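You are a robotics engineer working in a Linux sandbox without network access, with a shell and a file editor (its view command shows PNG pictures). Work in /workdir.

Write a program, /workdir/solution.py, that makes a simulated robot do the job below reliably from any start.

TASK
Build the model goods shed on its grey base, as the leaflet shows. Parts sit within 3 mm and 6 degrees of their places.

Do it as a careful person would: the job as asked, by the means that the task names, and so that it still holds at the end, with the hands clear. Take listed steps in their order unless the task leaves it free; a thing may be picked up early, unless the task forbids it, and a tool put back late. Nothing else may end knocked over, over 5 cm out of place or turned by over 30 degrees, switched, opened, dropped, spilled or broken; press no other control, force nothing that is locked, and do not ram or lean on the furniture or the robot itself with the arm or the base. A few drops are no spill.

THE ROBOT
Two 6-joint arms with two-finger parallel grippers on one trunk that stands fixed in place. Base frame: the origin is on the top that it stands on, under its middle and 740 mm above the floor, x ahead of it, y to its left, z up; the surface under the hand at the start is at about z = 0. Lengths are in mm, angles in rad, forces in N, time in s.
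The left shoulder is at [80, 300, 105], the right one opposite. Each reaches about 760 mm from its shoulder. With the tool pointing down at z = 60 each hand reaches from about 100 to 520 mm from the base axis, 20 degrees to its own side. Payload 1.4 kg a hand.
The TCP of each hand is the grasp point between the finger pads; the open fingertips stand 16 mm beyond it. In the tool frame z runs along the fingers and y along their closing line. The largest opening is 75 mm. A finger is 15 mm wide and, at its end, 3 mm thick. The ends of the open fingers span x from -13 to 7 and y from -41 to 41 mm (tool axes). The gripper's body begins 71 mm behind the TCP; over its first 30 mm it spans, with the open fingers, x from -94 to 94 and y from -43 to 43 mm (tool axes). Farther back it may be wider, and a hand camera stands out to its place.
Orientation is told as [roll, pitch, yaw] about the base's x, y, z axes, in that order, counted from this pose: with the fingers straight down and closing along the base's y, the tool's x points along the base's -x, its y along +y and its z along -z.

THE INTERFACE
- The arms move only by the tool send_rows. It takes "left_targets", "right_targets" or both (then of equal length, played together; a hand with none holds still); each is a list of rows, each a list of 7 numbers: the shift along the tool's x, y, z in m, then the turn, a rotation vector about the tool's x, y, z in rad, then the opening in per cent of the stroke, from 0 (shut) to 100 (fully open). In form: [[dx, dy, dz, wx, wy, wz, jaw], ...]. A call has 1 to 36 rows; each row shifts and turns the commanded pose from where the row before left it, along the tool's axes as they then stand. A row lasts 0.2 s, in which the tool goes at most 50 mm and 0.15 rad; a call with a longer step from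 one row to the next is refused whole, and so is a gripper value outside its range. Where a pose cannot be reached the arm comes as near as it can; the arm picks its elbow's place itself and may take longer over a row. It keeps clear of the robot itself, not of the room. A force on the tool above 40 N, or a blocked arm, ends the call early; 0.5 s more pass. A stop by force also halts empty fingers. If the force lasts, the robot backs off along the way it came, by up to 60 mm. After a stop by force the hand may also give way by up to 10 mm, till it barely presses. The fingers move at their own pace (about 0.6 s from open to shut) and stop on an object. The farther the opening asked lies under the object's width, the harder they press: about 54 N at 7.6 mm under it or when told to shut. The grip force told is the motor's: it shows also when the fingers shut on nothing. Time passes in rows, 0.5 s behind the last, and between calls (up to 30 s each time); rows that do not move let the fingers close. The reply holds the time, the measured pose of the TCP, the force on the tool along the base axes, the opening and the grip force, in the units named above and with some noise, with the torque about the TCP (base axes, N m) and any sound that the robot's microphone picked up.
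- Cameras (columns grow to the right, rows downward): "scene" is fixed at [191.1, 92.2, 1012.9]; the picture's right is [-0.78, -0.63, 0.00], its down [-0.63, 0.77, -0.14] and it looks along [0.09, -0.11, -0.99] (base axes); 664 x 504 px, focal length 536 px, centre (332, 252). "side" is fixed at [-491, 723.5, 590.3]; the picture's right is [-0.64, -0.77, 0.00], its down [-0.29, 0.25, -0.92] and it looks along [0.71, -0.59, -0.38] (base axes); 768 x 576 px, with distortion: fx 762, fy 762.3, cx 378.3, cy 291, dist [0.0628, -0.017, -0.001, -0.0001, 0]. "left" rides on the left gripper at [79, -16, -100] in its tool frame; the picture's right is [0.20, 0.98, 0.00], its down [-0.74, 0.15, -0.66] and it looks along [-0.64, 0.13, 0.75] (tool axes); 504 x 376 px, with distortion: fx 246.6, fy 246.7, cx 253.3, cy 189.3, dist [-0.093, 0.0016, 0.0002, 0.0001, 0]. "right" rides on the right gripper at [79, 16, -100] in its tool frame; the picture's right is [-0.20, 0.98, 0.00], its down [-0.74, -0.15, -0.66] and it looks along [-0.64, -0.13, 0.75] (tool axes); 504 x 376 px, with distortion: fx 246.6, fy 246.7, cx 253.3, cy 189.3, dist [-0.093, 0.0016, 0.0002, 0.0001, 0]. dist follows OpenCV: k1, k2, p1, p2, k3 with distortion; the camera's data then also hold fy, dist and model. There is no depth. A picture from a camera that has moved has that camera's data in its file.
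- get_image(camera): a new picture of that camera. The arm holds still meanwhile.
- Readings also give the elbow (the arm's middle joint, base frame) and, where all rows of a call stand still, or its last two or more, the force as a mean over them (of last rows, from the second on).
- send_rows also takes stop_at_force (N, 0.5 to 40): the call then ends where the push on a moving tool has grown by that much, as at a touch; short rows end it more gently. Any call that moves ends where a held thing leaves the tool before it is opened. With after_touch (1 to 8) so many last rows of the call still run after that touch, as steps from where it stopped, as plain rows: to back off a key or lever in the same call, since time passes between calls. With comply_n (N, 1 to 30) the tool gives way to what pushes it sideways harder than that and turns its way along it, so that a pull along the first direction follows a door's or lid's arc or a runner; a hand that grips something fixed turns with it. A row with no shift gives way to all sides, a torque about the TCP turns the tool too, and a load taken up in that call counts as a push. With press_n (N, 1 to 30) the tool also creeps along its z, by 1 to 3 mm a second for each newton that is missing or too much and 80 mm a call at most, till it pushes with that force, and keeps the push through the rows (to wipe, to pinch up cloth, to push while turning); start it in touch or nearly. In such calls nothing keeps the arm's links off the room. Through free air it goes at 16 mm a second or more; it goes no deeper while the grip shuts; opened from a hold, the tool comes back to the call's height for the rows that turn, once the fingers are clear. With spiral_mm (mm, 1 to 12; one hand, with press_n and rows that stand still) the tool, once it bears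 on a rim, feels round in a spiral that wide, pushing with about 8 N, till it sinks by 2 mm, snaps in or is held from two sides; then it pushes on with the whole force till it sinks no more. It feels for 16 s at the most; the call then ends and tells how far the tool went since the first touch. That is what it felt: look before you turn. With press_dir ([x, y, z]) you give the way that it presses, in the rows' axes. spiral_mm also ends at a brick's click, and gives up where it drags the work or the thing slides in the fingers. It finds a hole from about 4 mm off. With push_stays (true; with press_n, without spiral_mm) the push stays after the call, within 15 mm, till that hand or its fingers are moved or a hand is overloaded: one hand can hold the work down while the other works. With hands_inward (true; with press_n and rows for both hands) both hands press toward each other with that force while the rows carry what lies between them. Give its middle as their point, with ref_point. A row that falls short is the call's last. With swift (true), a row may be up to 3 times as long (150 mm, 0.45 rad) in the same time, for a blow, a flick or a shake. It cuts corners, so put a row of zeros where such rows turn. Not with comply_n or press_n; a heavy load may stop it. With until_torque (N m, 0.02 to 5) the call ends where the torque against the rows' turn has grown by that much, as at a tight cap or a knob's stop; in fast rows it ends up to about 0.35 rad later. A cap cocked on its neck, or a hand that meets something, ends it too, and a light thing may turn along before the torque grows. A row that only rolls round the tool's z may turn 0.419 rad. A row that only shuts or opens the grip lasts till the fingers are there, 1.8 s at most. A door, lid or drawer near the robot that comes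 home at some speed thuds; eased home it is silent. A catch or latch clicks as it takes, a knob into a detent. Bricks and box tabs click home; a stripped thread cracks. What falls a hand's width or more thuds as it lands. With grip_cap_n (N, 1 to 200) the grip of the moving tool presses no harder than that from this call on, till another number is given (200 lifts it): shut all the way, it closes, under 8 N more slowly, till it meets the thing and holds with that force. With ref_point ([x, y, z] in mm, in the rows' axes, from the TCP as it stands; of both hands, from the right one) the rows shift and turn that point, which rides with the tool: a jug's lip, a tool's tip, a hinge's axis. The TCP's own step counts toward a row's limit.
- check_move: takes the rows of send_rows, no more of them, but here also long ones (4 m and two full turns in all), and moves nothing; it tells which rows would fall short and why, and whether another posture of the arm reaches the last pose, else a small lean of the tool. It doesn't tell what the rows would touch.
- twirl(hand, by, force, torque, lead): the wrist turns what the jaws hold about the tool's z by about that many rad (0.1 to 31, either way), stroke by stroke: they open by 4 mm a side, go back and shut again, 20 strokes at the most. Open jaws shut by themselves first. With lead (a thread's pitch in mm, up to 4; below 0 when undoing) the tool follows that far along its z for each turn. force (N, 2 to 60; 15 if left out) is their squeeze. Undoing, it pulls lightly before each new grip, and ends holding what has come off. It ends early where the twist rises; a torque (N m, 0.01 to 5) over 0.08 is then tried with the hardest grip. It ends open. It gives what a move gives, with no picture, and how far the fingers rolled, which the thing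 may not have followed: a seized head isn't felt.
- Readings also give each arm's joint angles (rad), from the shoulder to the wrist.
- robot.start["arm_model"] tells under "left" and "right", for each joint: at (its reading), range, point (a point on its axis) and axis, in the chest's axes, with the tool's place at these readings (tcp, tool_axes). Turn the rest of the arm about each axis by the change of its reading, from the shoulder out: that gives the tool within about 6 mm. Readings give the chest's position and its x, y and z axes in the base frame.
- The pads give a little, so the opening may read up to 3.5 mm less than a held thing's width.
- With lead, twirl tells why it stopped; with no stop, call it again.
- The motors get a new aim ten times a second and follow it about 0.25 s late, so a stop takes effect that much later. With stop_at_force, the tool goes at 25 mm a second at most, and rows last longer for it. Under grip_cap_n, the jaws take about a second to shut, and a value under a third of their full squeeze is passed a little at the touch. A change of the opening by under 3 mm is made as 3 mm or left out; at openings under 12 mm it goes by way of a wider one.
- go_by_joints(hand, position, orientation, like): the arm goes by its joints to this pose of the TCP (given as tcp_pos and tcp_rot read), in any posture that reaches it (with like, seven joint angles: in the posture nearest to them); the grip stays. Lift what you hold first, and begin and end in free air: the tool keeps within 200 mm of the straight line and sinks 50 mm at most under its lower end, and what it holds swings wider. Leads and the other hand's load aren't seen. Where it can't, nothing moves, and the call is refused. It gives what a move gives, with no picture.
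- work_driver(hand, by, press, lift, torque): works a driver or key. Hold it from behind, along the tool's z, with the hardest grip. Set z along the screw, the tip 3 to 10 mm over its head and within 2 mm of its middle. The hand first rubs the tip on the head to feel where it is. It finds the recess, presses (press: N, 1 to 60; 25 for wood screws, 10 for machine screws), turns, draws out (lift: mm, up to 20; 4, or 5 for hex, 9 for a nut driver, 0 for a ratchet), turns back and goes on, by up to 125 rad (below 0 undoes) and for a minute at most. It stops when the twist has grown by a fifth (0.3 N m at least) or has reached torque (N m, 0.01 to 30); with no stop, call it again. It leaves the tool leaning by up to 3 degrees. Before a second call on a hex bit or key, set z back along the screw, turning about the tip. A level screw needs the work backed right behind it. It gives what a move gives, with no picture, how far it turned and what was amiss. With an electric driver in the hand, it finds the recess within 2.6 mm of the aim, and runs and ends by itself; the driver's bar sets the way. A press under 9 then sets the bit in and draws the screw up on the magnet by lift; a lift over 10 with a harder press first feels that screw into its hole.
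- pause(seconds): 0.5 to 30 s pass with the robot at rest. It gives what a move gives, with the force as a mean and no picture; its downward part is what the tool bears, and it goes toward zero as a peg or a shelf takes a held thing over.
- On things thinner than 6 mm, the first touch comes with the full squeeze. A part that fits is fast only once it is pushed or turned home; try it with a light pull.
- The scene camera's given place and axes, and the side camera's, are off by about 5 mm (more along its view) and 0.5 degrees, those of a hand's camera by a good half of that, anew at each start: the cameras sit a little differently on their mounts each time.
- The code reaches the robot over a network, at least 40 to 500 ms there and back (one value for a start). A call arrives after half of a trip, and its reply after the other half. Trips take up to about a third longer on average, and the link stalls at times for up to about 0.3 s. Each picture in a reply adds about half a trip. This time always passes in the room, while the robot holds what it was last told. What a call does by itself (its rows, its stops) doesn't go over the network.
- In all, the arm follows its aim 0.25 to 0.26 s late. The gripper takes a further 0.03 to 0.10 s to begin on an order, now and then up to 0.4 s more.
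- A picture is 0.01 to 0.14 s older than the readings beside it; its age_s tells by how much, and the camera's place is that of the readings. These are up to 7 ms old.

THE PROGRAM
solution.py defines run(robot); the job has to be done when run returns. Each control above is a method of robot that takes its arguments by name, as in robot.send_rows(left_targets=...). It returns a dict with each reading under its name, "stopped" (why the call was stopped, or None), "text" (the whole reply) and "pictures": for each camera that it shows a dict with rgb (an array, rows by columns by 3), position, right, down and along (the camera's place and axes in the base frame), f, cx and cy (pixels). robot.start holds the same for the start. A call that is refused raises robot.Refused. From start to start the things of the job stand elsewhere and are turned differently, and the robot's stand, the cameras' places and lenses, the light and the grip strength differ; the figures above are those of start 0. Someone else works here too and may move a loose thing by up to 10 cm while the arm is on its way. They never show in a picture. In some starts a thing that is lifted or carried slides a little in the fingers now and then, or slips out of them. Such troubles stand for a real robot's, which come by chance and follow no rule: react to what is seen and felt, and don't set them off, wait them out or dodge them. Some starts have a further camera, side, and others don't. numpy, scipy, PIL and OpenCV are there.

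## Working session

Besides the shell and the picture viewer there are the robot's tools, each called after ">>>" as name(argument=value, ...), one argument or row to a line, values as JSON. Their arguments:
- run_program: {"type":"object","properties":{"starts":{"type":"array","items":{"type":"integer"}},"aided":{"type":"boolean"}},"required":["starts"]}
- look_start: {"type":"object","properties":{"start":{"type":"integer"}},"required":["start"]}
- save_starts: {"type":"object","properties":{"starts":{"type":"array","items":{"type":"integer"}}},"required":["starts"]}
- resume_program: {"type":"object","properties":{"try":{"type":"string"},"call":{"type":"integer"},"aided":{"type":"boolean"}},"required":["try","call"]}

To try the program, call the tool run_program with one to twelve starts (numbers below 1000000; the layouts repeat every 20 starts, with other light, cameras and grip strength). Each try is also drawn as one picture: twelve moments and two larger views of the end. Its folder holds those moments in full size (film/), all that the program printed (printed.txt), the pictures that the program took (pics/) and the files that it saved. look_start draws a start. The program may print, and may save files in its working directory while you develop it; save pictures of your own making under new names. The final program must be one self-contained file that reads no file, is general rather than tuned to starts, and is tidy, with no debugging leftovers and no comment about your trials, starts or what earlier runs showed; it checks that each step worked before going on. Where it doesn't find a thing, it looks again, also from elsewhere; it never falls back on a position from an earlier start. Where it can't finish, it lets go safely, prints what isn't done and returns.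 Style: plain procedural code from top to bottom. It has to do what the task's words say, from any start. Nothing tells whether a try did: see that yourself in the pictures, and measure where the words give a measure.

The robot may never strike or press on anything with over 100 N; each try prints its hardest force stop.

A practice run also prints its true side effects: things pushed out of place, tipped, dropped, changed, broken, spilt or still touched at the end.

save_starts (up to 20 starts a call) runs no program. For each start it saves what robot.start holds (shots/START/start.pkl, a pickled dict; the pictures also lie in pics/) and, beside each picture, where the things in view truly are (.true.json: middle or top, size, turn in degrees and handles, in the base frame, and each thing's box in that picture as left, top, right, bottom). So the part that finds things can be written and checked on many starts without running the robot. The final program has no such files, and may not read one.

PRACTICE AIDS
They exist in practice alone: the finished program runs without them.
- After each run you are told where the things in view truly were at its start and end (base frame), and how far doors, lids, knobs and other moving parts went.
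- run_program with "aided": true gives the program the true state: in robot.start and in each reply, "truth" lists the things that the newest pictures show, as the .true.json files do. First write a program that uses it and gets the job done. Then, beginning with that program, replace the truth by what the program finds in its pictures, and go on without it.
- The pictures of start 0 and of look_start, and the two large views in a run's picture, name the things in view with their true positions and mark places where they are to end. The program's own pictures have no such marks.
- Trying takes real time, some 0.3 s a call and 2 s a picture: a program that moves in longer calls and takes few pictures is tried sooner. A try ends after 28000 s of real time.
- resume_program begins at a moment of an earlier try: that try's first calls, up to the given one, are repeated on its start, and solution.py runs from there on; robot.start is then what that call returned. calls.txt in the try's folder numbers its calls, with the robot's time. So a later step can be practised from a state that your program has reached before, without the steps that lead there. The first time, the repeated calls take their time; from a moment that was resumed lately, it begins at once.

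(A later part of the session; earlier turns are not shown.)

View /workdir/v/leaf0.png

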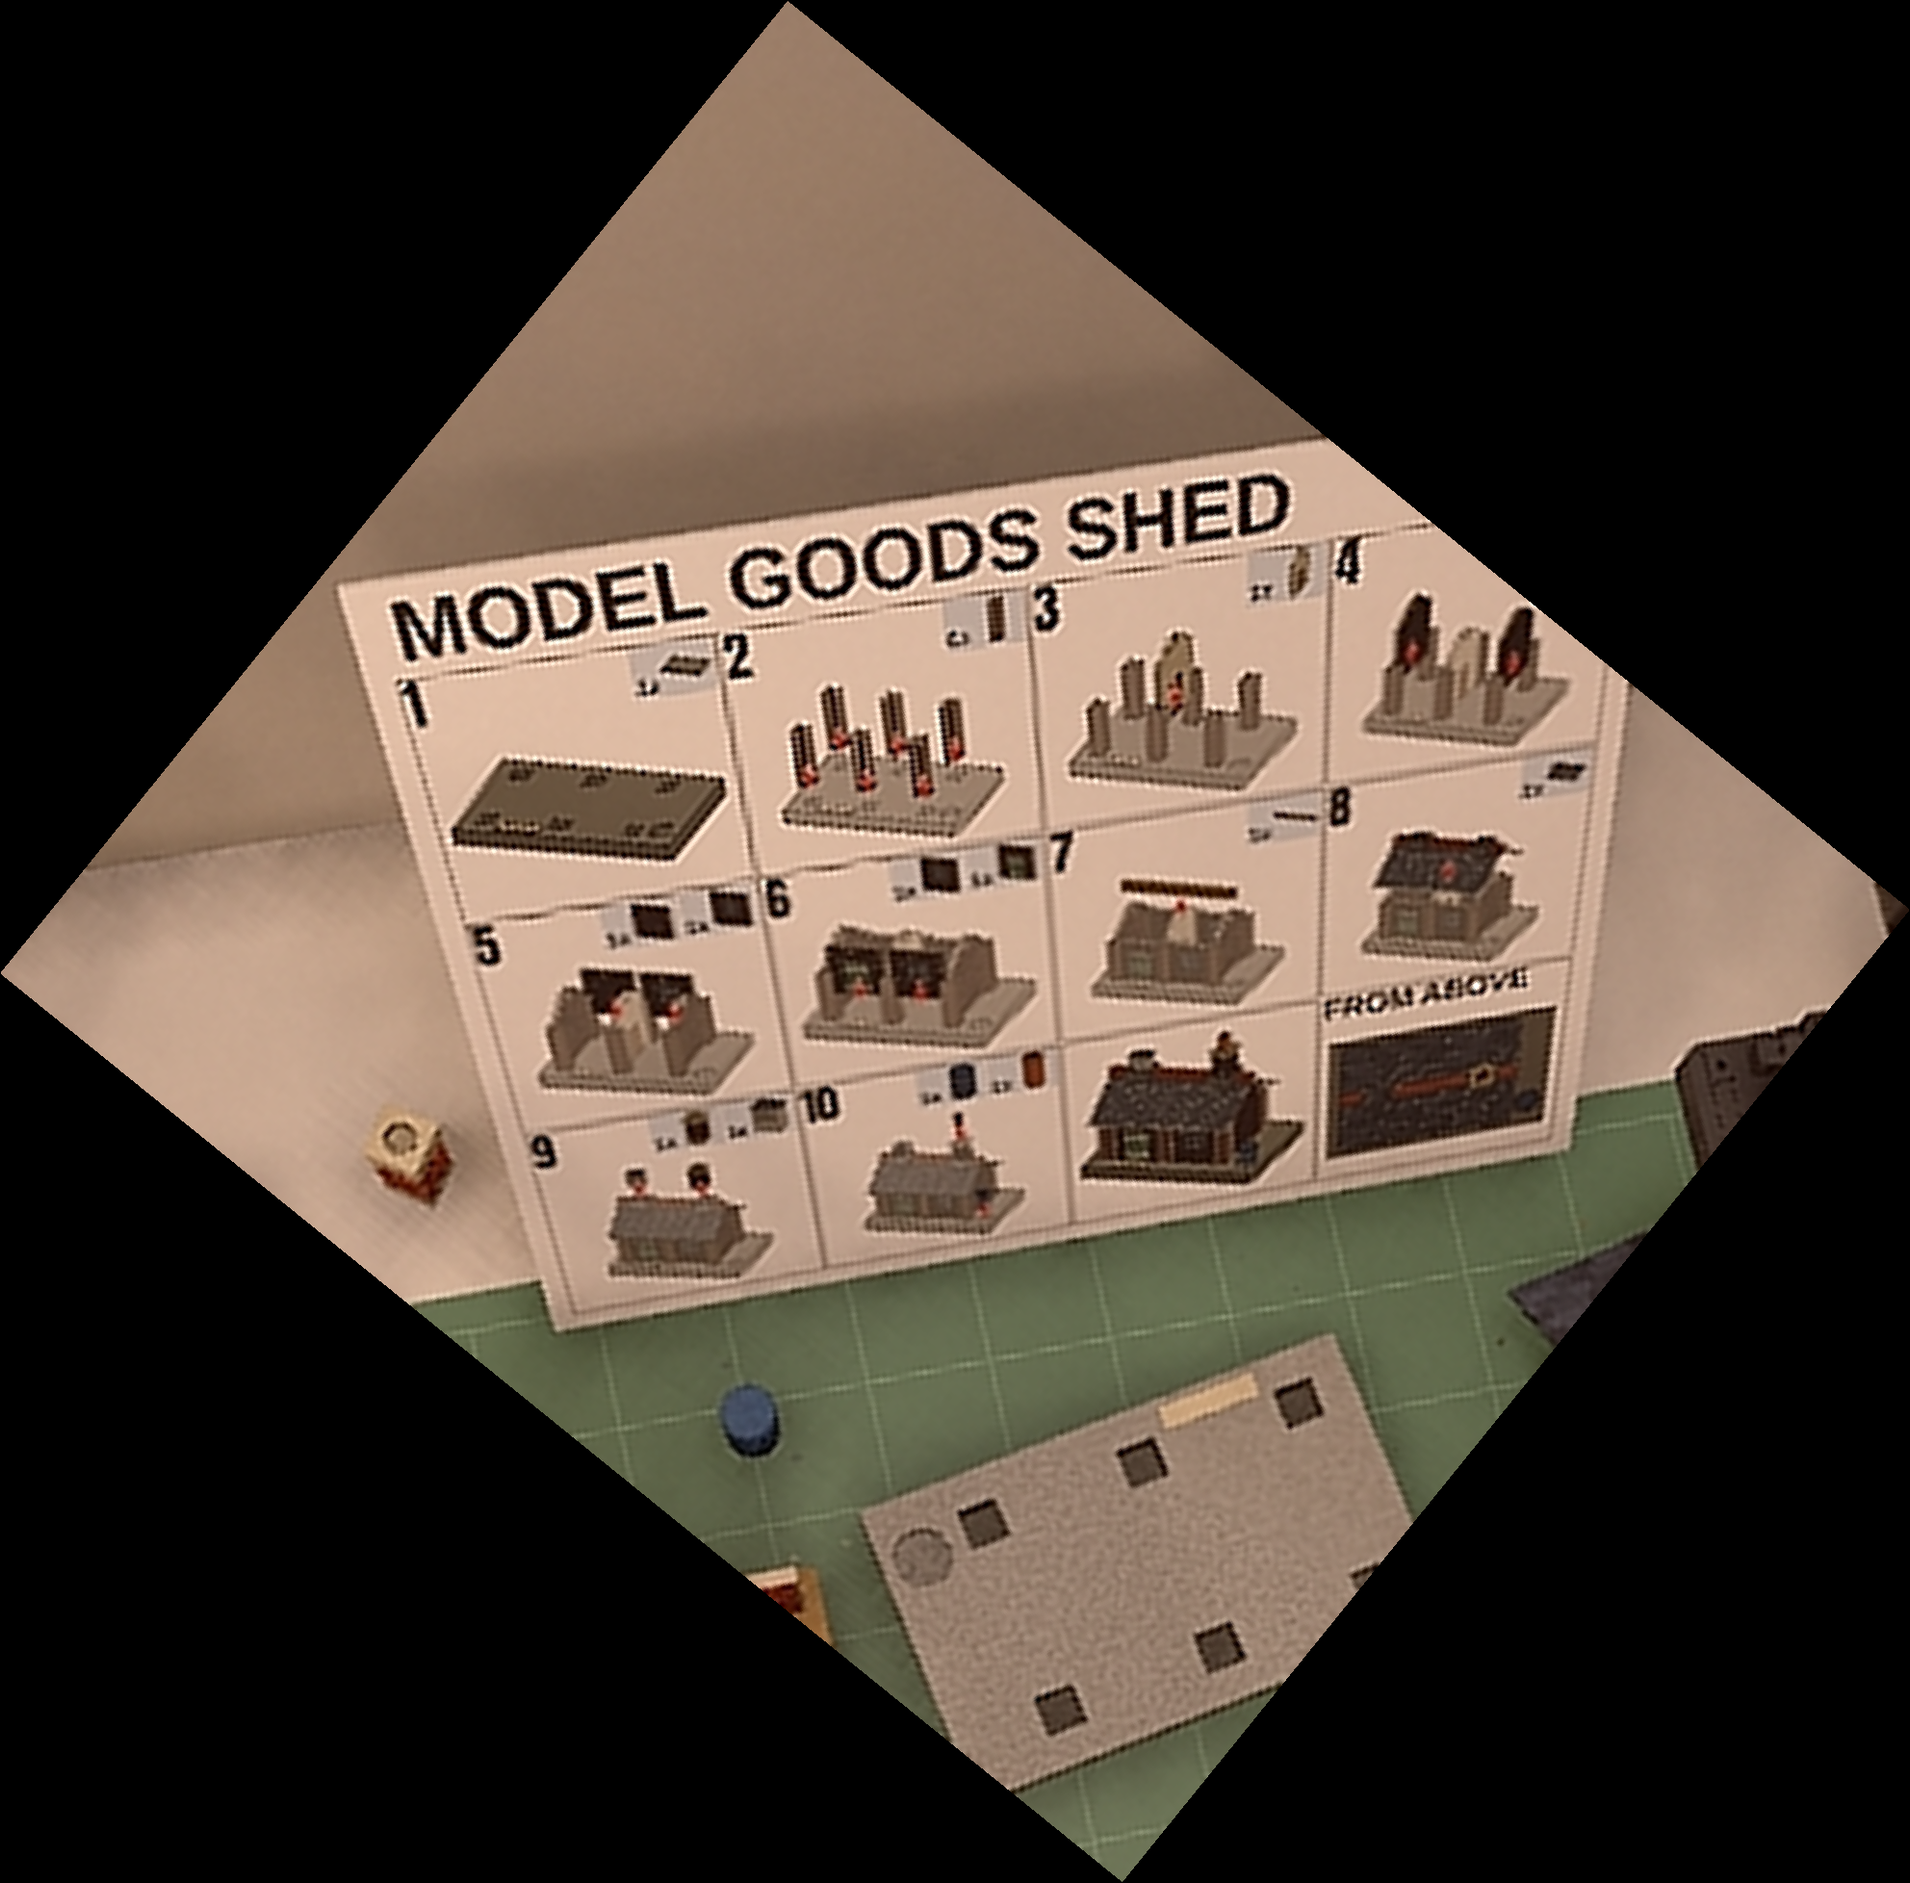

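View /workdir/v/sc0.png

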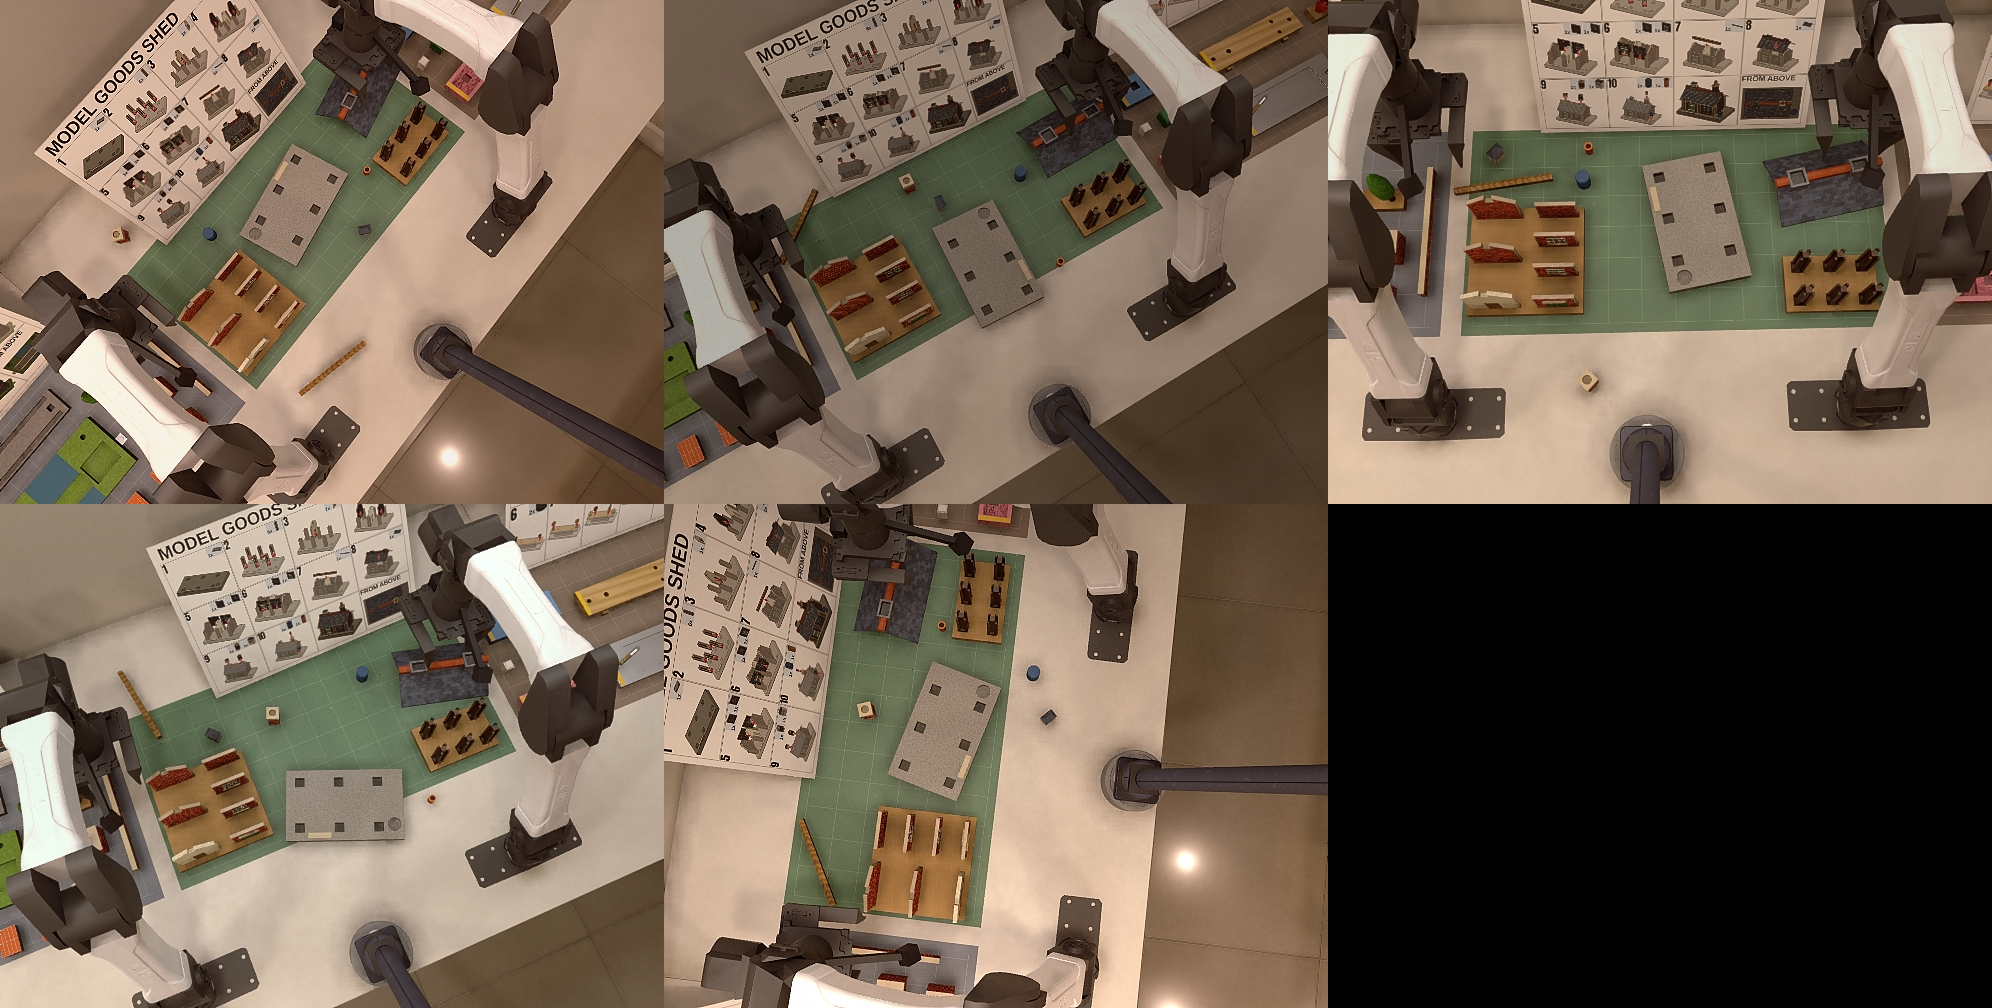

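View /workdir/v/sc1.png

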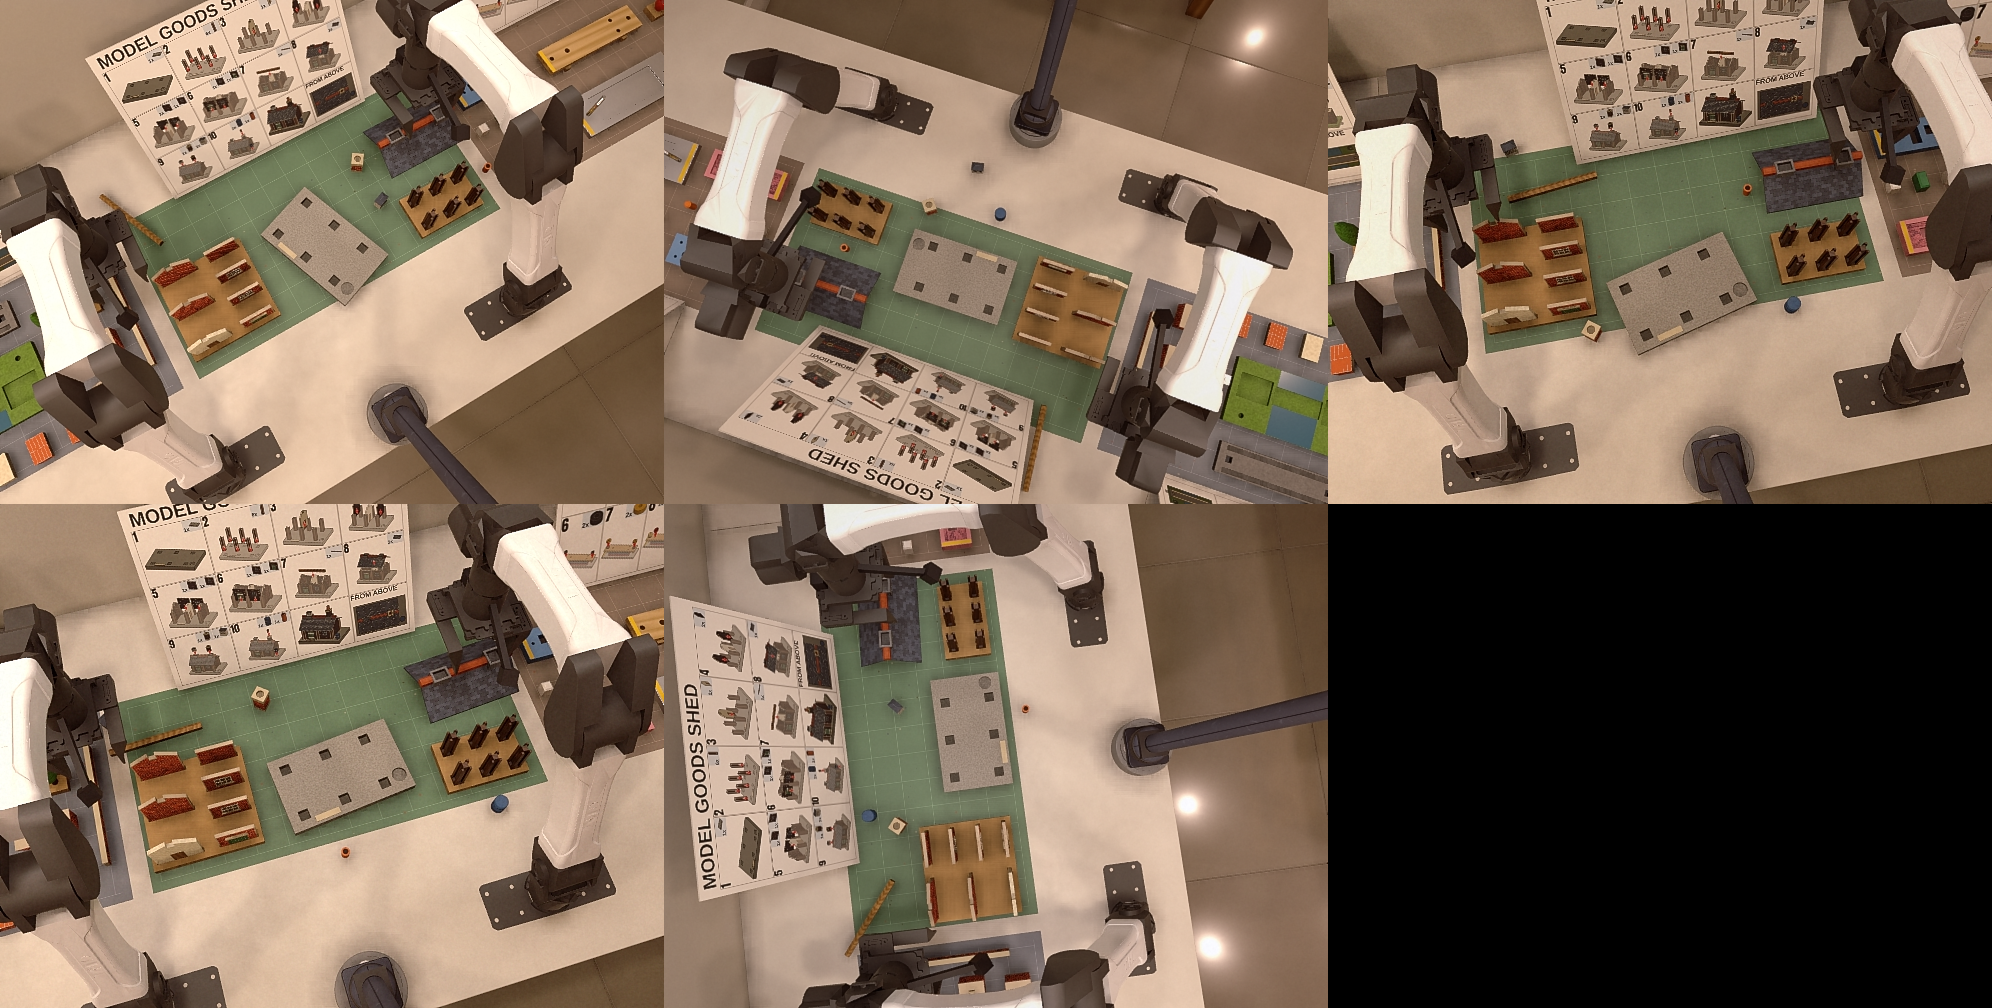

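View /workdir/v/sc2.png

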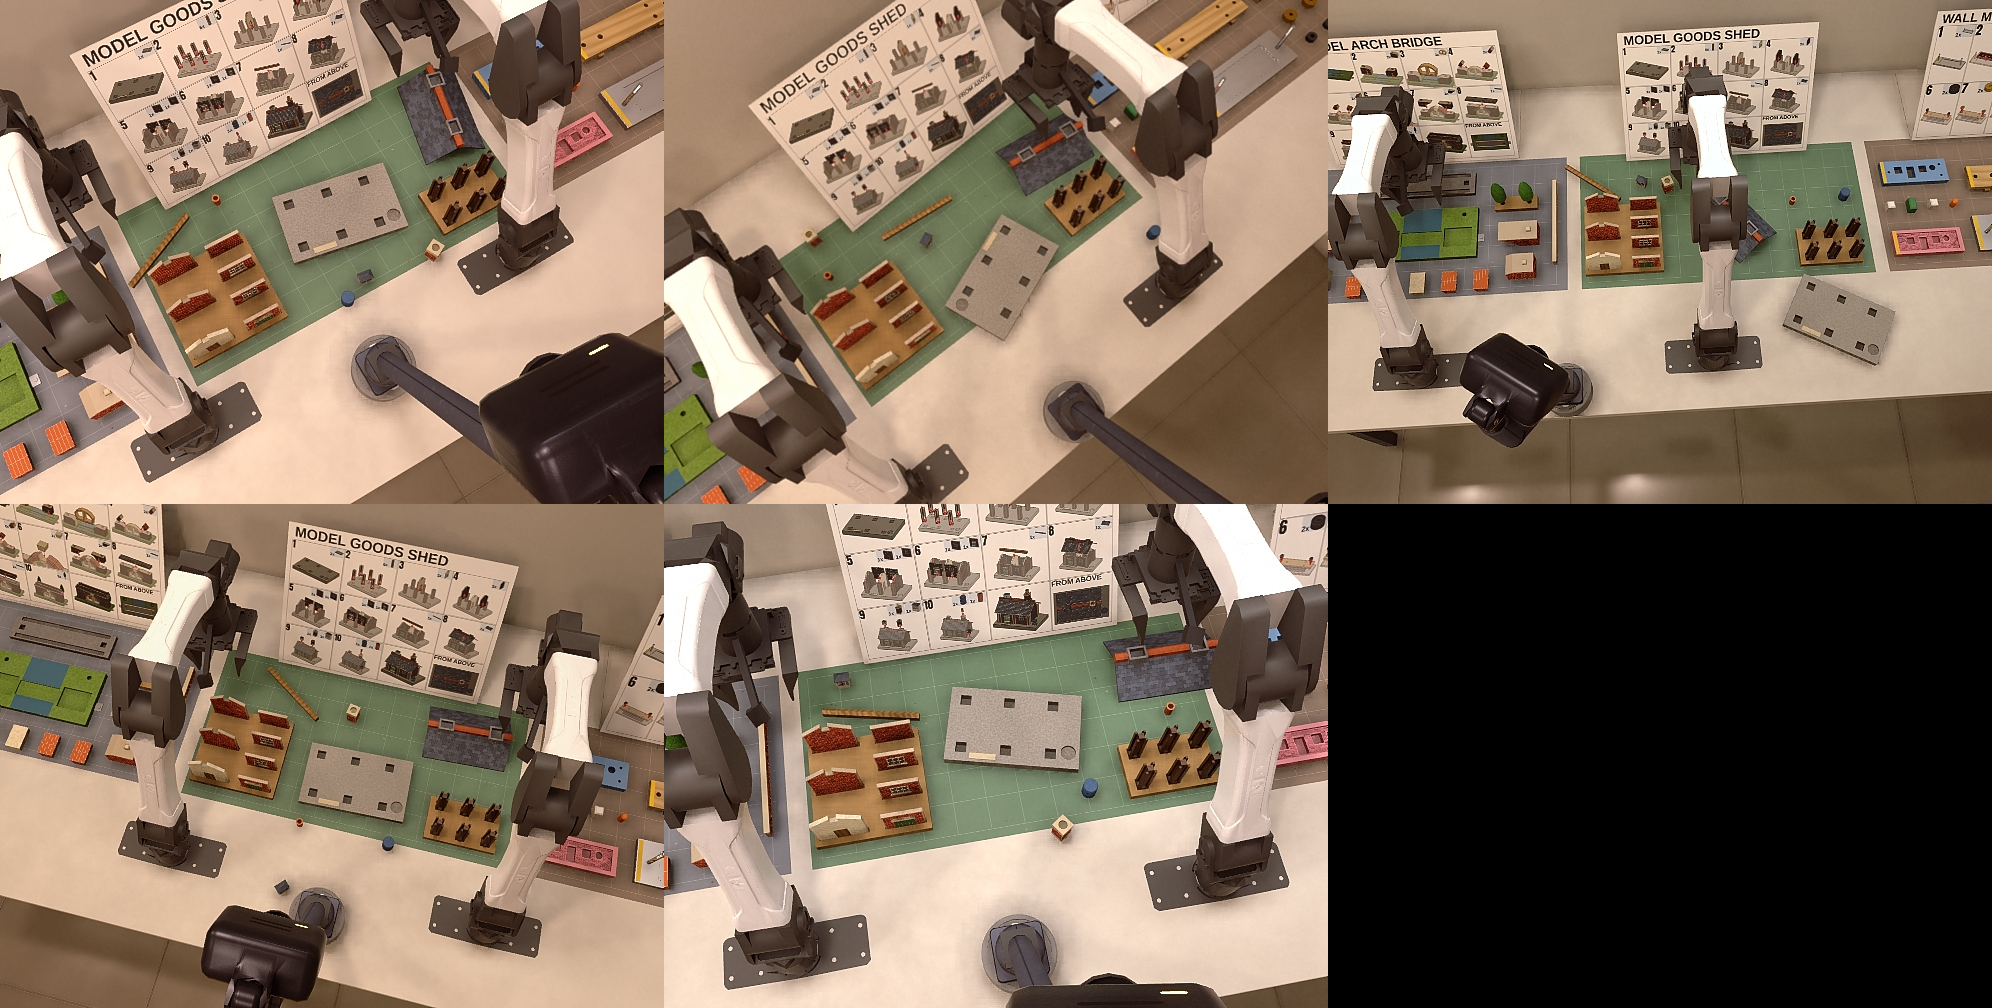

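View /workdir/v/sc3.png

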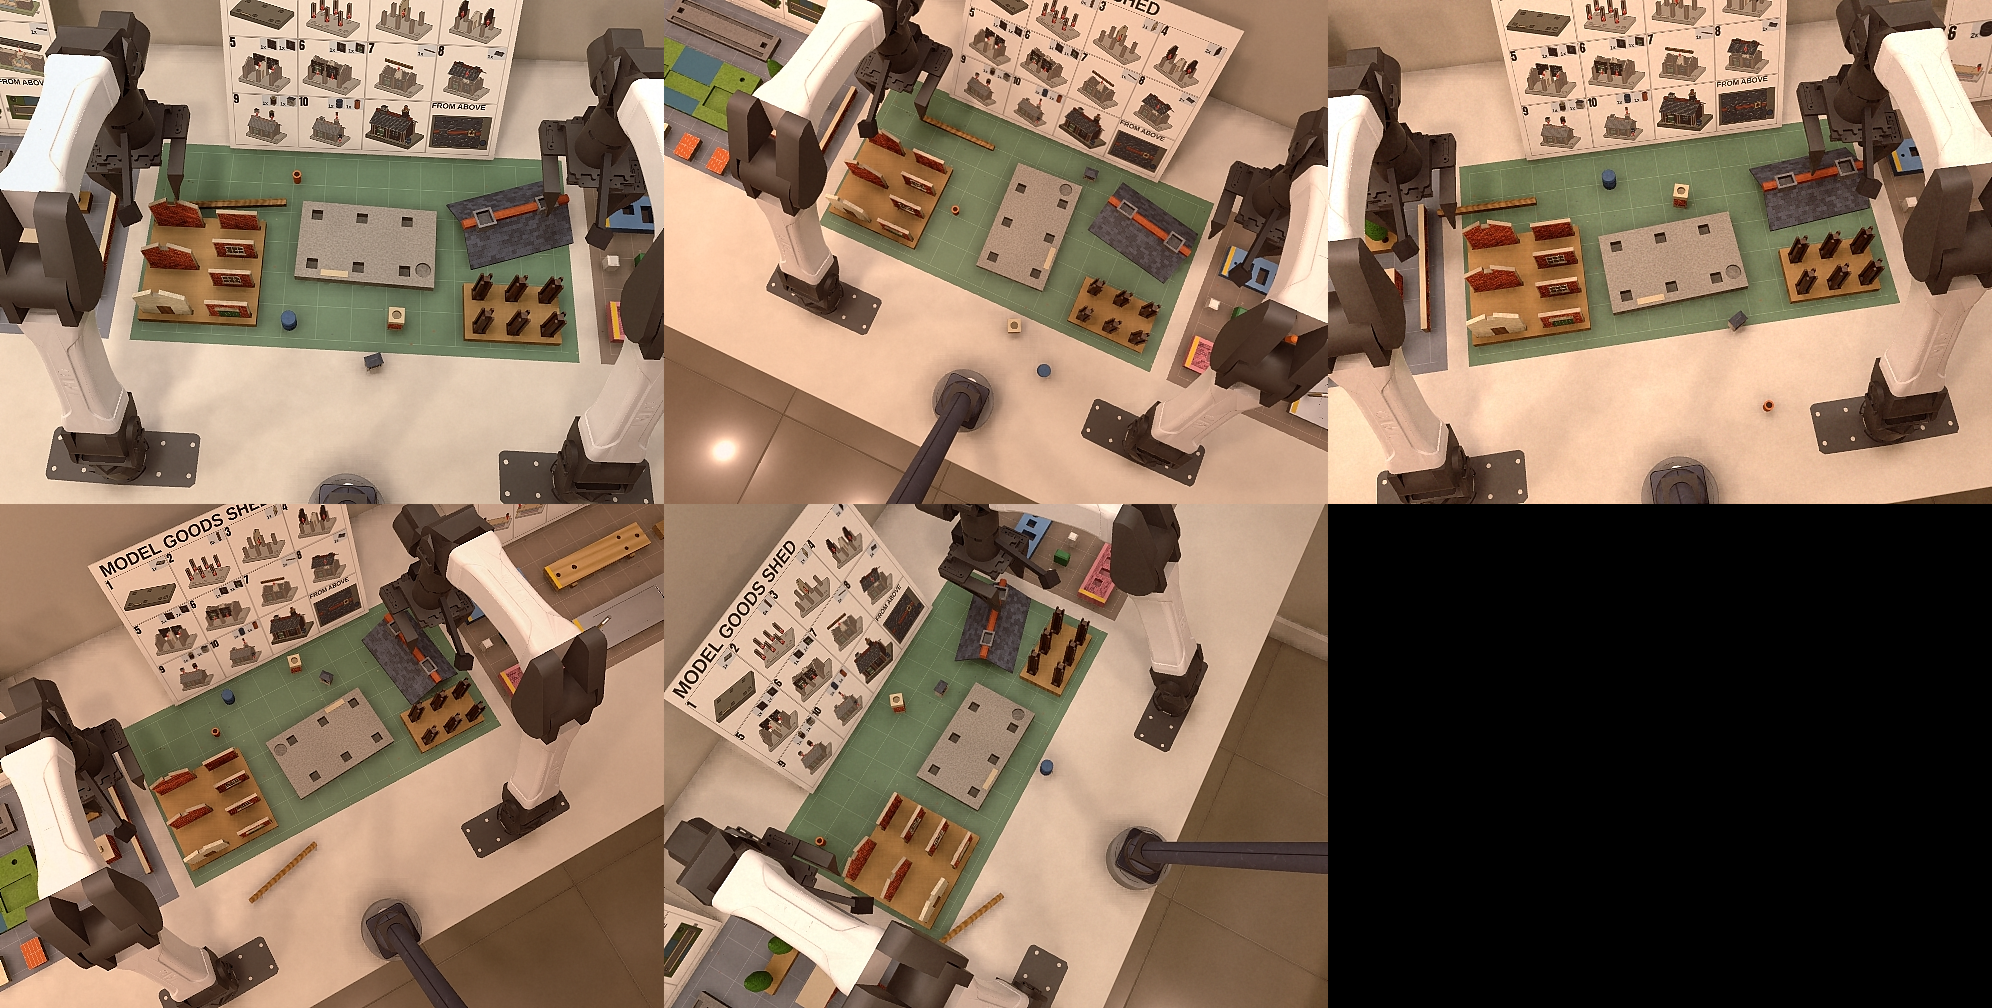

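```bash
cd /workdir; python3 -c "
import json,pickle,collections
names=collections.Counter()
for s in range(20):
    for c in ['scene','left','right','side']:
        t=json.load(open(f'shots/{s}/pics/000_{c}.true.json'))
        for th in t['things']:
            names[(th['name'],tuple(th.get('size',[])))]+=1
for k,v in names.items(): print(k,v)
"
cat > solution.py <<'EOF'
import numpy as np, time, os, sys
def run(robot):
    print([a for a in dir(robot) if not a.startswith('_')])
    print(os.getcwd(), os.cpu_count())
    print(robot.start.get('truth'))
    t=time.time()
    r=robot.send_rows(left_targets=[[0,0,-0.03,0,0,0,100]]*3,right_targets=[[0,0,-0.03,0,0,0,100]]*3)
    print(time.time()-t, list(r.keys()), list(r['pictures'].keys()))
    print(r['text'])
    t=time.time()
    r=robot.get_image(camera='left')
    print(time.time()-t, list(r.keys()), list(r['pictures'].keys()))
    print(r['text']); print(r.get('truth'))
    t=time.time()
    r=robot.check_move(left_targets=[[-0.3,0,0,0,0,0,100],[0,-0.3,0,0,0,0,100]])
    print(time.time()-t, list(r.keys()))
    print(r['text'])
    t=time.time()
    r=robot.pause(seconds=0.5)
    print(time.time()-t, list(r.keys()))
    print(r['text'])
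    t=time.time()
    r=robot.go_by_joints(hand='left',position=[350,200,220],orientation=[0,0,0])
    print(time.time()-t, list(r.keys()))
    print(r['text'])
    r=robot.get_image(camera='scene')
    print(r.get('truth'))
EOF
```

```text
('goods shed base', (204.0, 124.0, 20.0)) 80
('grooved timber post', (16.0, 16.0, 75.0)) 480
('door panel', (59.0, 11.0, 61.0)) 80
('window panel', (59.0, 9.0, 61.0)) 160
('plain brick panel', (59.0, 6.0, 61.0)) 80
('plastered partition', (71.0, 6.0, 92.0)) 80
('brick gable', (71.0, 6.0, 92.0)) 160
('ridge beam', (152.0, 10.0, 15.0)) 80
('slate roof', (164.0, 112.0, 52.0)) 80
```

>>> run_program(
  starts=[0],
  aided=true,
)

```text
start 0: the program crashed; ended at 3 s after 5 calls; force stops 0; side effects: none; picture: runs/002_start0/film.png
truly, at the start (base frame, mm): goods shed base middle [387.0, -42.0, 10.0], turned 100.0 degrees; grooved timber post middle [260.0, -227.0, 41.0], turned -90.0 degrees; grooved timber post middle [260.0, -275.0, 41.0], turned -90.0 degrees; grooved timber post middle [260.0, -323.0, 41.0], turned -90.0 degrees; grooved timber post middle [310.0, -227.0, 41.0], turned -90.0 degrees; grooved timber post middle [310.0, -275.0, 41.0], turned -90.0 degrees; grooved timber post middle [310.0, -323.0, 41.0], turned -90.0 degrees; door panel middle [261.0, 127.0, 35.0], turned -90.0 degrees; window panel middle [307.0, 127.0, 35.0], turned -90.0 degrees; window panel middle [353.0, 127.0, 35.0], turned -90.0 degrees; plain brick panel middle [399.0, 127.0, 35.0], turned -90.0 degrees; plastered partition middle [261.0, 217.0, 50.0], turned -90.0 degrees; brick gable middle [330.0, 217.0, 50.0], turned -90.0 degrees; brick gable middle [400.0, 217.0, 50.0], turned -90.0 degrees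; ridge beam middle [136.0, 150.0, 8.0], turned 77.0 degrees; slate roof middle [436.0, -303.0, 26.0], turned -77.0 degrees
truly, at the end (base frame, mm): goods shed base middle [387.0, -42.0, 10.0], turned 100.0 degrees; grooved timber post middle [260.0, -227.0, 41.0], turned -90.0 degrees; grooved timber post middle [260.0, -275.0, 41.0], turned -90.0 degrees; grooved timber post middle [260.0, -323.0, 41.0], turned -90.0 degrees; grooved timber post middle [310.0, -227.0, 41.0], turned -90.0 degrees; grooved timber post middle [310.0, -275.0, 41.0], turned -90.0 degrees; grooved timber post middle [310.0, -323.0, 41.0], turned -90.0 degrees; door panel middle [261.0, 127.0, 35.0], turned -90.0 degrees; window panel middle [307.0, 127.0, 35.0], turned -90.0 degrees; window panel middle [353.0, 127.0, 35.0], turned -90.0 degrees; plain brick panel middle [399.0, 127.0, 35.0], turned -90.0 degrees; plastered partition middle [261.0, 217.0, 50.0], turned -90.0 degrees; brick gable middle [330.0, 217.0, 50.0], turned -90.0 degrees; brick gable middle [400.0, 217.0, 50.0], turned -90.0 degrees; ridge beam middle [136.0, 150.0, 8.0], turned 77.0 degrees; slate roof middle [436.0, -303.0, 26.0], turned -77.0 degrees
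oot_top_z': [4.0, 96.0]}, {'name': 'brick gable', 'centre': [400.0, 217.0, 50.0], 'size': [71.0, 6.0, 92.0], 'yaw': -90.0, 'tilt': 0, 'foot_top_z': [4.0, 96.0]}, {'name': 'ridge beam', 'centre': [136.0, 150.0, 8.0], 'size': [152.0, 10.0, 15.0], 'yaw': 77.0, 'tilt': 0, 'foot_top_z': [0.0, 15.0]}, {'name': 'slate roof', 'centre': [436.0, -303.0, 26.0], 'size': [164.0, 112.0, 52.0], 'yaw': -77.0, 'tilt': 0, 'foot_top_z': [0.0, 52.0]}]
0.19109511375427246 ['stopped', 'text', 'left hand would fall short', 'truth', 'pictures']
left hand would fall short: row 1, 2 (row 1: joint 4 at its end (1 is at the shoulder); short by 287.0 mm and 0.0 rad; no clear posture reaches the last pose from here)
0.5353565216064453 ['stopped', 'text', 'clock', 'left_tcp_pos', 'left_tcp_rot', 'left_contact_force', 'left_mean force', 'left_torque', 'left_opening', 'left_grip_force', 'left_joint angles', 'left_elbow', 'right_tcp_pos', 'right_tcp_rot', 'right_contact_force', 'right_mean force', 'right_torque', 'right_opening', 'right_grip_force', 'right_joint angles', 'right_elbow', 'chest position', 'chest axes', 'truth', 'pictures']
clock: 2.5
left_tcp_pos: [395.9, 294.1, 147.7]
left_tcp_rot: [-0.012, -0.003, 0.003]
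left_contact_force: [-6.8, -1.0, -3.5]
left_mean force: [-5.72, -0.1, -3.32]
left_torque: [0.05, -0.05, 0.01]
left_opening: 75.0
left_grip_force: 0.1
left_joint angles: [0.01, 0.431, 0.0, 1.206, 1.499, 1.559, 0.012]
left_elbow: [189.9, 299.0, 345.1]
right_tcp_pos: [395.9, -294.2, 151.2]
right_tcp_rot: [0.012, 0.005, -0.002]
right_contact_force: [-6.2, 0.2, -2.3]
right_mean force: [-5.09, -0.03, -2.76]
right_torque: [0.02, -0.04, 0.03]
right_opening: 75.0
right_grip_force: 0.0
right_joint angles: [0.01, 0.445, 0.0, 1.176, 1.527, 1.559, 0.012]
right_elbow: [192.9, -298.9, 343.0]
chest position: [-0.1, 0.1, 105.1]
chest axes: [[1.0, 0.0, 0.0], [0.0, 1.0, 0.0], [0.0, 0.0, 1.0]]
Traceback (most recent call last):
  File "solution.py", line 23, in run
    r=robot.go_by_joints(hand='left',position=[350,200,220],orientation=[0,0,0])
Refused: it found no way there; nothing moved
```

```bash
cd /workdir; ls -R runs | head -40; cut -c1-400 runs/002_start0/printed.txt | grep -v "^left_\|^right_" | head -60; cat runs/002_start0/calls.txt
```

```text
runs:
002_start0

runs/002_start0:
calls.txt
film
film.png
pics
printed.txt
solution.py

runs/002_start0/film:
00_0s.png
01_0s.png
02_0s.png
03_0s.png
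04_0s.png
05_0s.png
06_3s.png
07_3s.png
08_3s.png
09_3s.png
10_3s.png
11_3s.png

runs/002_start0/pics:
000_left.json
000_left.png
000_right.json
000_right.png
000_scene.json
000_scene.png
000_side.json
000_side.png
002_left.json
002_left.png
['Refused', 'start']
/workdir/runs/002_start0 2
[{'name': 'goods shed base', 'centre': [387.0, -42.0, 10.0], 'size': [204.0, 124.0, 20.0], 'yaw': 100.0, 'tilt': 0, 'foot_top_z': [0.0, 20.0]}, {'name': 'grooved timber post', 'centre': [260.0, -227.0, 41.0], 'size': [16.0, 16.0, 75.0], 'yaw': -90.0, 'tilt': 0, 'foot_top_z': [4.0, 79.0]}, {'name': 'grooved timber post', 'centre': [260.0, -275.0, 41.0], 'size': [16.0, 16.0, 75.0], 'yaw': -90.0, 'ti
0.47490668296813965 ['stopped', 'text', 'clock', 'left_tcp_pos', 'left_tcp_rot', 'left_contact_force', 'left_torque', 'left_opening', 'left_grip_force', 'left_joint angles', 'left_elbow', 'right_tcp_pos', 'right_tcp_rot', 'right_contact_force', 'right_torque', 'right_opening', 'right_grip_force', 'right_joint angles', 'right_elbow', 'right hand out of reach, approached as far as the arm can', "lef
clock: 0.8
right hand out of reach, approached as far as the arm can: row 1 (row 1: joint 4 at its end (1 is at the shoulder); short by 5.0 mm and 0.0 rad)
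left joints allow a turn about the tool's z of: [2.094, -2.094]
right joints allow a turn about the tool's z of: [2.094, -2.094]
chest position: [-0.1, 0.1, 105.1]
chest axes: [[1.0, 0.0, 0.0], [0.0, 1.0, 0.0], [0.0, 0.0, 1.0]]
0.41782331466674805 ['stopped', 'text', 'taken', 'truth', 'pictures'] ['left']
taken
[{'name': 'goods shed base', 'centre': [387.0, -42.0, 10.0], 'size': [204.0, 124.0, 20.0], 'yaw': 100.0, 'tilt': 0, 'foot_top_z': [0.0, 20.0]}, {'name': 'grooved timber post', 'centre': [260.0, -227.0, 41.0], 'size': [16.0, 16.0, 75.0], 'yaw': -90.0, 'tilt': 0, 'foot_top_z': [4.0, 79.0]}, {'name': 'grooved timber post', 'centre': [260.0, -275.0, 41.0], 'size': [16.0, 16.0, 75.0], 'yaw': -90.0, 'ti
0.19109511375427246 ['stopped', 'text', 'left hand would fall short', 'truth', 'pictures']
left hand would fall short: row 1, 2 (row 1: joint 4 at its end (1 is at the shoulder); short by 287.0 mm and 0.0 rad; no clear posture reaches the last pose from here)
0.5353565216064453 ['stopped', 'text', 'clock', 'left_tcp_pos', 'left_tcp_rot', 'left_contact_force', 'left_mean force', 'left_torque', 'left_opening', 'left_grip_force', 'left_joint angles', 'left_elbow', 'right_tcp_pos', 'right_tcp_rot', 'right_contact_force', 'right_mean force', 'right_torque', 'right_opening', 'right_grip_force', 'right_joint angles', 'right_elbow', 'chest position', 'chest ax
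clock: 2.5
chest position: [-0.1, 0.1, 105.1]
chest axes: [[1.0, 0.0, 0.0], [0.0, 1.0, 0.0], [0.0, 0.0, 1.0]]
Traceback (most recent call last):
  File "solution.py", line 23, in run
    r=robot.go_by_joints(hand='left',position=[350,200,220],orientation=[0,0,0])
Refused: it found no way there; nothing moved
1 0.8 s send_rows
2 1.1 s get_image
3 1.3 s check_move
4 2.5 s pause
```

```bash
mkdir -p /workdir/dev; cd /workdir/dev; cat > kin.py <<'EOF'
import numpy as np
from scipy.spatial.transform import Rotation as Rot
R0=np.diag([-1.,1,-1])
def rv(v): return Rot.from_rotvec(v).as_matrix()
def vr(R): return Rot.from_matrix(R).as_rotvec()
def Rx(a): c,s=np.cos(a),np.sin(a); return np.array([[1,0,0],[0,c,-s],[0,s,c]])
def Ry(a): c,s=np.cos(a),np.sin(a); return np.array([[c,0,s],[0,1,0],[-s,0,c]])
def Rz(a): c,s=np.cos(a),np.sin(a); return np.array([[c,-s,0],[s,c,0],[0,0,1]])
def mk(R,p):
    T=np.eye(4);T[:3,:3]=R;T[:3,3]=p;return T
def inv(T): return mk(T[:3,:3].T,-T[:3,:3].T@T[:3,3])
def rpy2R(r): return Rz(r[2])@Ry(r[1])@Rx(r[0])@R0
def R2rpy(R): return Rot.from_matrix(R@R0).as_euler('xyz')
SG={'left':1,'right':-1}
L1=264.;L2=252.24;A2=0.2402;L3=74.1;TOFF=np.array([44.,0,166.2])
# q in a symmetric convention: q0 azimuth, q1 shoulder, q2 elbow, q3 wrist pitch, q4 wrist yaw (about pitched x), q5 roll
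def q_of(hand,j):
    s=SG[hand]
    return np.array([-s*j[0],j[1],j[3],j[4],s*(j[5]-np.pi/2),s*j[6]])
def fk(hand,q):
    s=SG[hand];Z=Rz(q[0]);b=np.array([60,300*s,105.])
    d=lambda a:np.array([np.sin(a),0,np.cos(a)])
    e=np.array([20,0,0])+L1*d(q[1]);w=e+L2*d(q[1]+q[2]-A2);p=q[1]+q[2]+q[3];W=w+L3*d(p)
    R=Z@Ry(p-np.pi)@Rx(q[4])@Rz(q[5])@R0
    return mk(R,b+Z@W+R@TOFF)
def ik(hand,T):
    s=SG[hand];b=np.array([60,300*s,105.]);R=T[:3,:3]
    W=T[:3,3]-R@TOFF-b;q0=np.arctan2(W[1],W[0])
    M=Rz(-q0)@R@R0
    q4=np.arcsin(np.clip(-M[1,2],-1,1));p=np.arctan2(M[0,2],M[2,2])+np.pi;q5=np.arctan2(M[1,0],M[1,1])
    r=np.hypot(W[0],W[1])-20-L3*np.sin(p);z=W[2]-L3*np.cos(p)
    c=(r*r+z*z-L1*L1-L2*L2)/(2*L1*L2)
    if abs(c)>1: return None
    e=np.arccos(c);q1=np.arctan2(r,z)-np.arctan2(L2*np.sin(e),L1+L2*np.cos(e));q2=e+A2
    return np.array([q0,q1,q2,p-q1-q2,q4,q5])
def margin(hand,q):
    if q is None: return -9
    lo=np.array([-3.0 if hand=='left' else -2.58,-1.536,0.45,-1.536,-1.536,-2.059]);hi=np.array([2.58 if hand=='left' else 3.0,2.059,3.054,1.536,1.536,2.059])
    return min((q-lo).min(),(hi-q).min())
def read(r,h): return mk(rpy2R(r[h+'_tcp_rot']),r[h+'_tcp_pos'])
def rows_between(A,B,jaw,step=35.,turn=0.13,n=None):
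    w=vr(A[:3,:3].T@B[:3,:3]);d=B[:3,3]-A[:3,3]
    n=n or max(1,int(np.ceil(max(np.linalg.norm(d)/step,np.linalg.norm(w)/turn))))
    out=[]
    for i in range(n):
        Ri=A[:3,:3]@rv(w*i/n)
        out.append(list(Ri.T@d/n/1000)+list(w/n)+[jaw])
    return [[float(x) for x in r] for r in out]
EOF
python3 -c "
from kin import *
import pickle
for s in range(4):
  d=pickle.load(open(f'../shots/{s}/start.pkl','rb'))
  for h in ['left','right']:
    q=q_of(h,d['arm_model'][h]['at']);T=fk(h,q);print(np.round(T[:3,3],1),d[h+'_tcp_pos'],np.round(R2rpy(T[:3,:3]),4),d[h+'_tcp_rot'],np.abs(ik(h,T)-q).max())
    p=d['pictures'][h];C=mk(np.c_[p['right'],p['down'],p['along']],p['position']);X=inv(T)@C;print('    ',np.round(X[:3,3],1),np.round(X[:3,:3].T.ravel(),3),p['f'],p['fy'],p['cx'],p['cy'],p['dist'])
"
cat > ../solution.py <<'EOF'
import sys; sys.path.insert(0,'/workdir/dev')
from kin import *
def show(tag,r,h='right'):
    print(tag,r['clock'],r[h+'_tcp_pos'],r[h+'_tcp_rot'],r[h+'_joint angles'],r[h+'_contact_force'],r['stopped'],list(r['pictures'].keys()))
def run(robot):
    show('start',robot.start)
    Z=[0,0,0,0,0,0,100]
    for i in range(2): show('zero',robot.send_rows(right_targets=[Z]*2))
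    show('gbj',robot.go_by_joints(hand='right',position=[330,-250,140],orientation=[0,0,0]))
    for i in range(2): show('zero',robot.send_rows(right_targets=[Z]*2))
    for ax in range(3):
        for sg in (1,-1):
            for i in range(8):
                row=list(Z);row[ax]=0.001*sg
                show(f'ax{ax} {sg}',robot.send_rows(right_targets=[row]))
    show('gbj',robot.go_by_joints(hand='right',position=[330,-100,140],orientation=[0,-0.4,0.8]))
    show('pause',robot.pause(seconds=1))
    show('gbj',robot.go_by_joints(hand='right',position=[330,-250,140],orientation=[0,0,0]))
EOF
```

```text
[397.1 294.4 117.9] [397.1, 294.4, 117.8] [-0.0113  0.0008  0.0033] [-0.01, 0.0, 0.003] 2.220446049250313e-16
     [ 79.7 -16.3 -99.8] [ 0.202  0.979 -0.    -0.739  0.152 -0.657 -0.643  0.133  0.754] 246.6 246.7 253.3 189.3 [-0.093   0.0016  0.0002  0.0001  0.    ]
[ 397.4 -294.2  124.8] [397.5, -294.3, 124.8] [ 0.011   0.0122 -0.0023] [0.01, 0.012, -0.002] 2.220446049250313e-16
     [  78.4   15.6 -100.8] [-0.203  0.979  0.    -0.738 -0.153 -0.657 -0.643 -0.133  0.754] 246.6 246.7 253.3 189.3 [-0.093   0.0016  0.0002  0.0001  0.    ]
[397.  292.9 117.1] [397.1, 293.0, 117.3] [-0.0144  0.0061  0.0028] [-0.014, 0.007, 0.003] 5.551115123125783e-17
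     [ 78.4 -17.1 -99.8] [ 0.201  0.979 -0.    -0.738  0.152 -0.657 -0.644  0.132  0.754] 246.6 246.7 253.3 189.3 [-0.093   0.0016  0.0002  0.0001  0.    ]
[ 397.5 -294.2  124.6] [397.5, -294.0, 124.7] [ 0.0108  0.0134 -0.0033] [0.011, 0.014, -0.003] 4.440892098500626e-16
     [  78.    16.6 -100.8] [-0.205  0.979 -0.    -0.738 -0.155 -0.657 -0.643 -0.134  0.754] 246.6 246.7 253.3 189.3 [-0.093   0.0016  0.0002  0.0001  0.    ]
[397.5 293.4 117.4] [397.4, 293.4, 117.5] [-0.0122  0.0038  0.0035] [-0.012, 0.003, 0.003] 4.440892098500626e-16
     [ 79.6 -16.6 -99.6] [ 0.201  0.98   0.    -0.739  0.152 -0.656 -0.643  0.132  0.754] 246.6 246.7 253.3 189.3 [-0.093   0.0016  0.0002  0.0001  0.    ]
[ 398.  -294.   124.9] [398.0, -293.8, 124.9] [ 0.0121  0.011  -0.0012] [0.012, 0.01, -0.002] 2.220446049250313e-16
     [  78.4   15.5 -100.7] [-0.205  0.979  0.    -0.738 -0.154 -0.657 -0.643 -0.135  0.754] 246.6 246.7 253.3 189.3 [-0.093   0.0016  0.0002  0.0001  0.    ]
[397.1 293.5 117.7] [396.9, 293.5, 117.5] [-0.0141  0.0049  0.0035] [-0.014, 0.005, 0.003] 4.440892098500626e-16
     [ 78.1 -16.6 -99.8] [ 0.202  0.979 -0.    -0.739  0.152 -0.656 -0.643  0.133  0.755] 246.6 246.7 253.3 189.3 [-0.093   0.0016  0.0002  0.0001  0.    ]
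[ 397.5 -293.8  124.7] [397.6, -293.8, 124.7] [ 0.0124  0.0119 -0.004 ] [0.012, 0.012, -0.003] 2.220446049250313e-16
     [  78.6   16.8 -100.8] [-0.204  0.979  0.    -0.738 -0.154 -0.657 -0.643 -0.134  0.754] 246.6 246.7 253.3 189.3 [-0.093   0.0016  0.0002  0.0001  0.    ]
```

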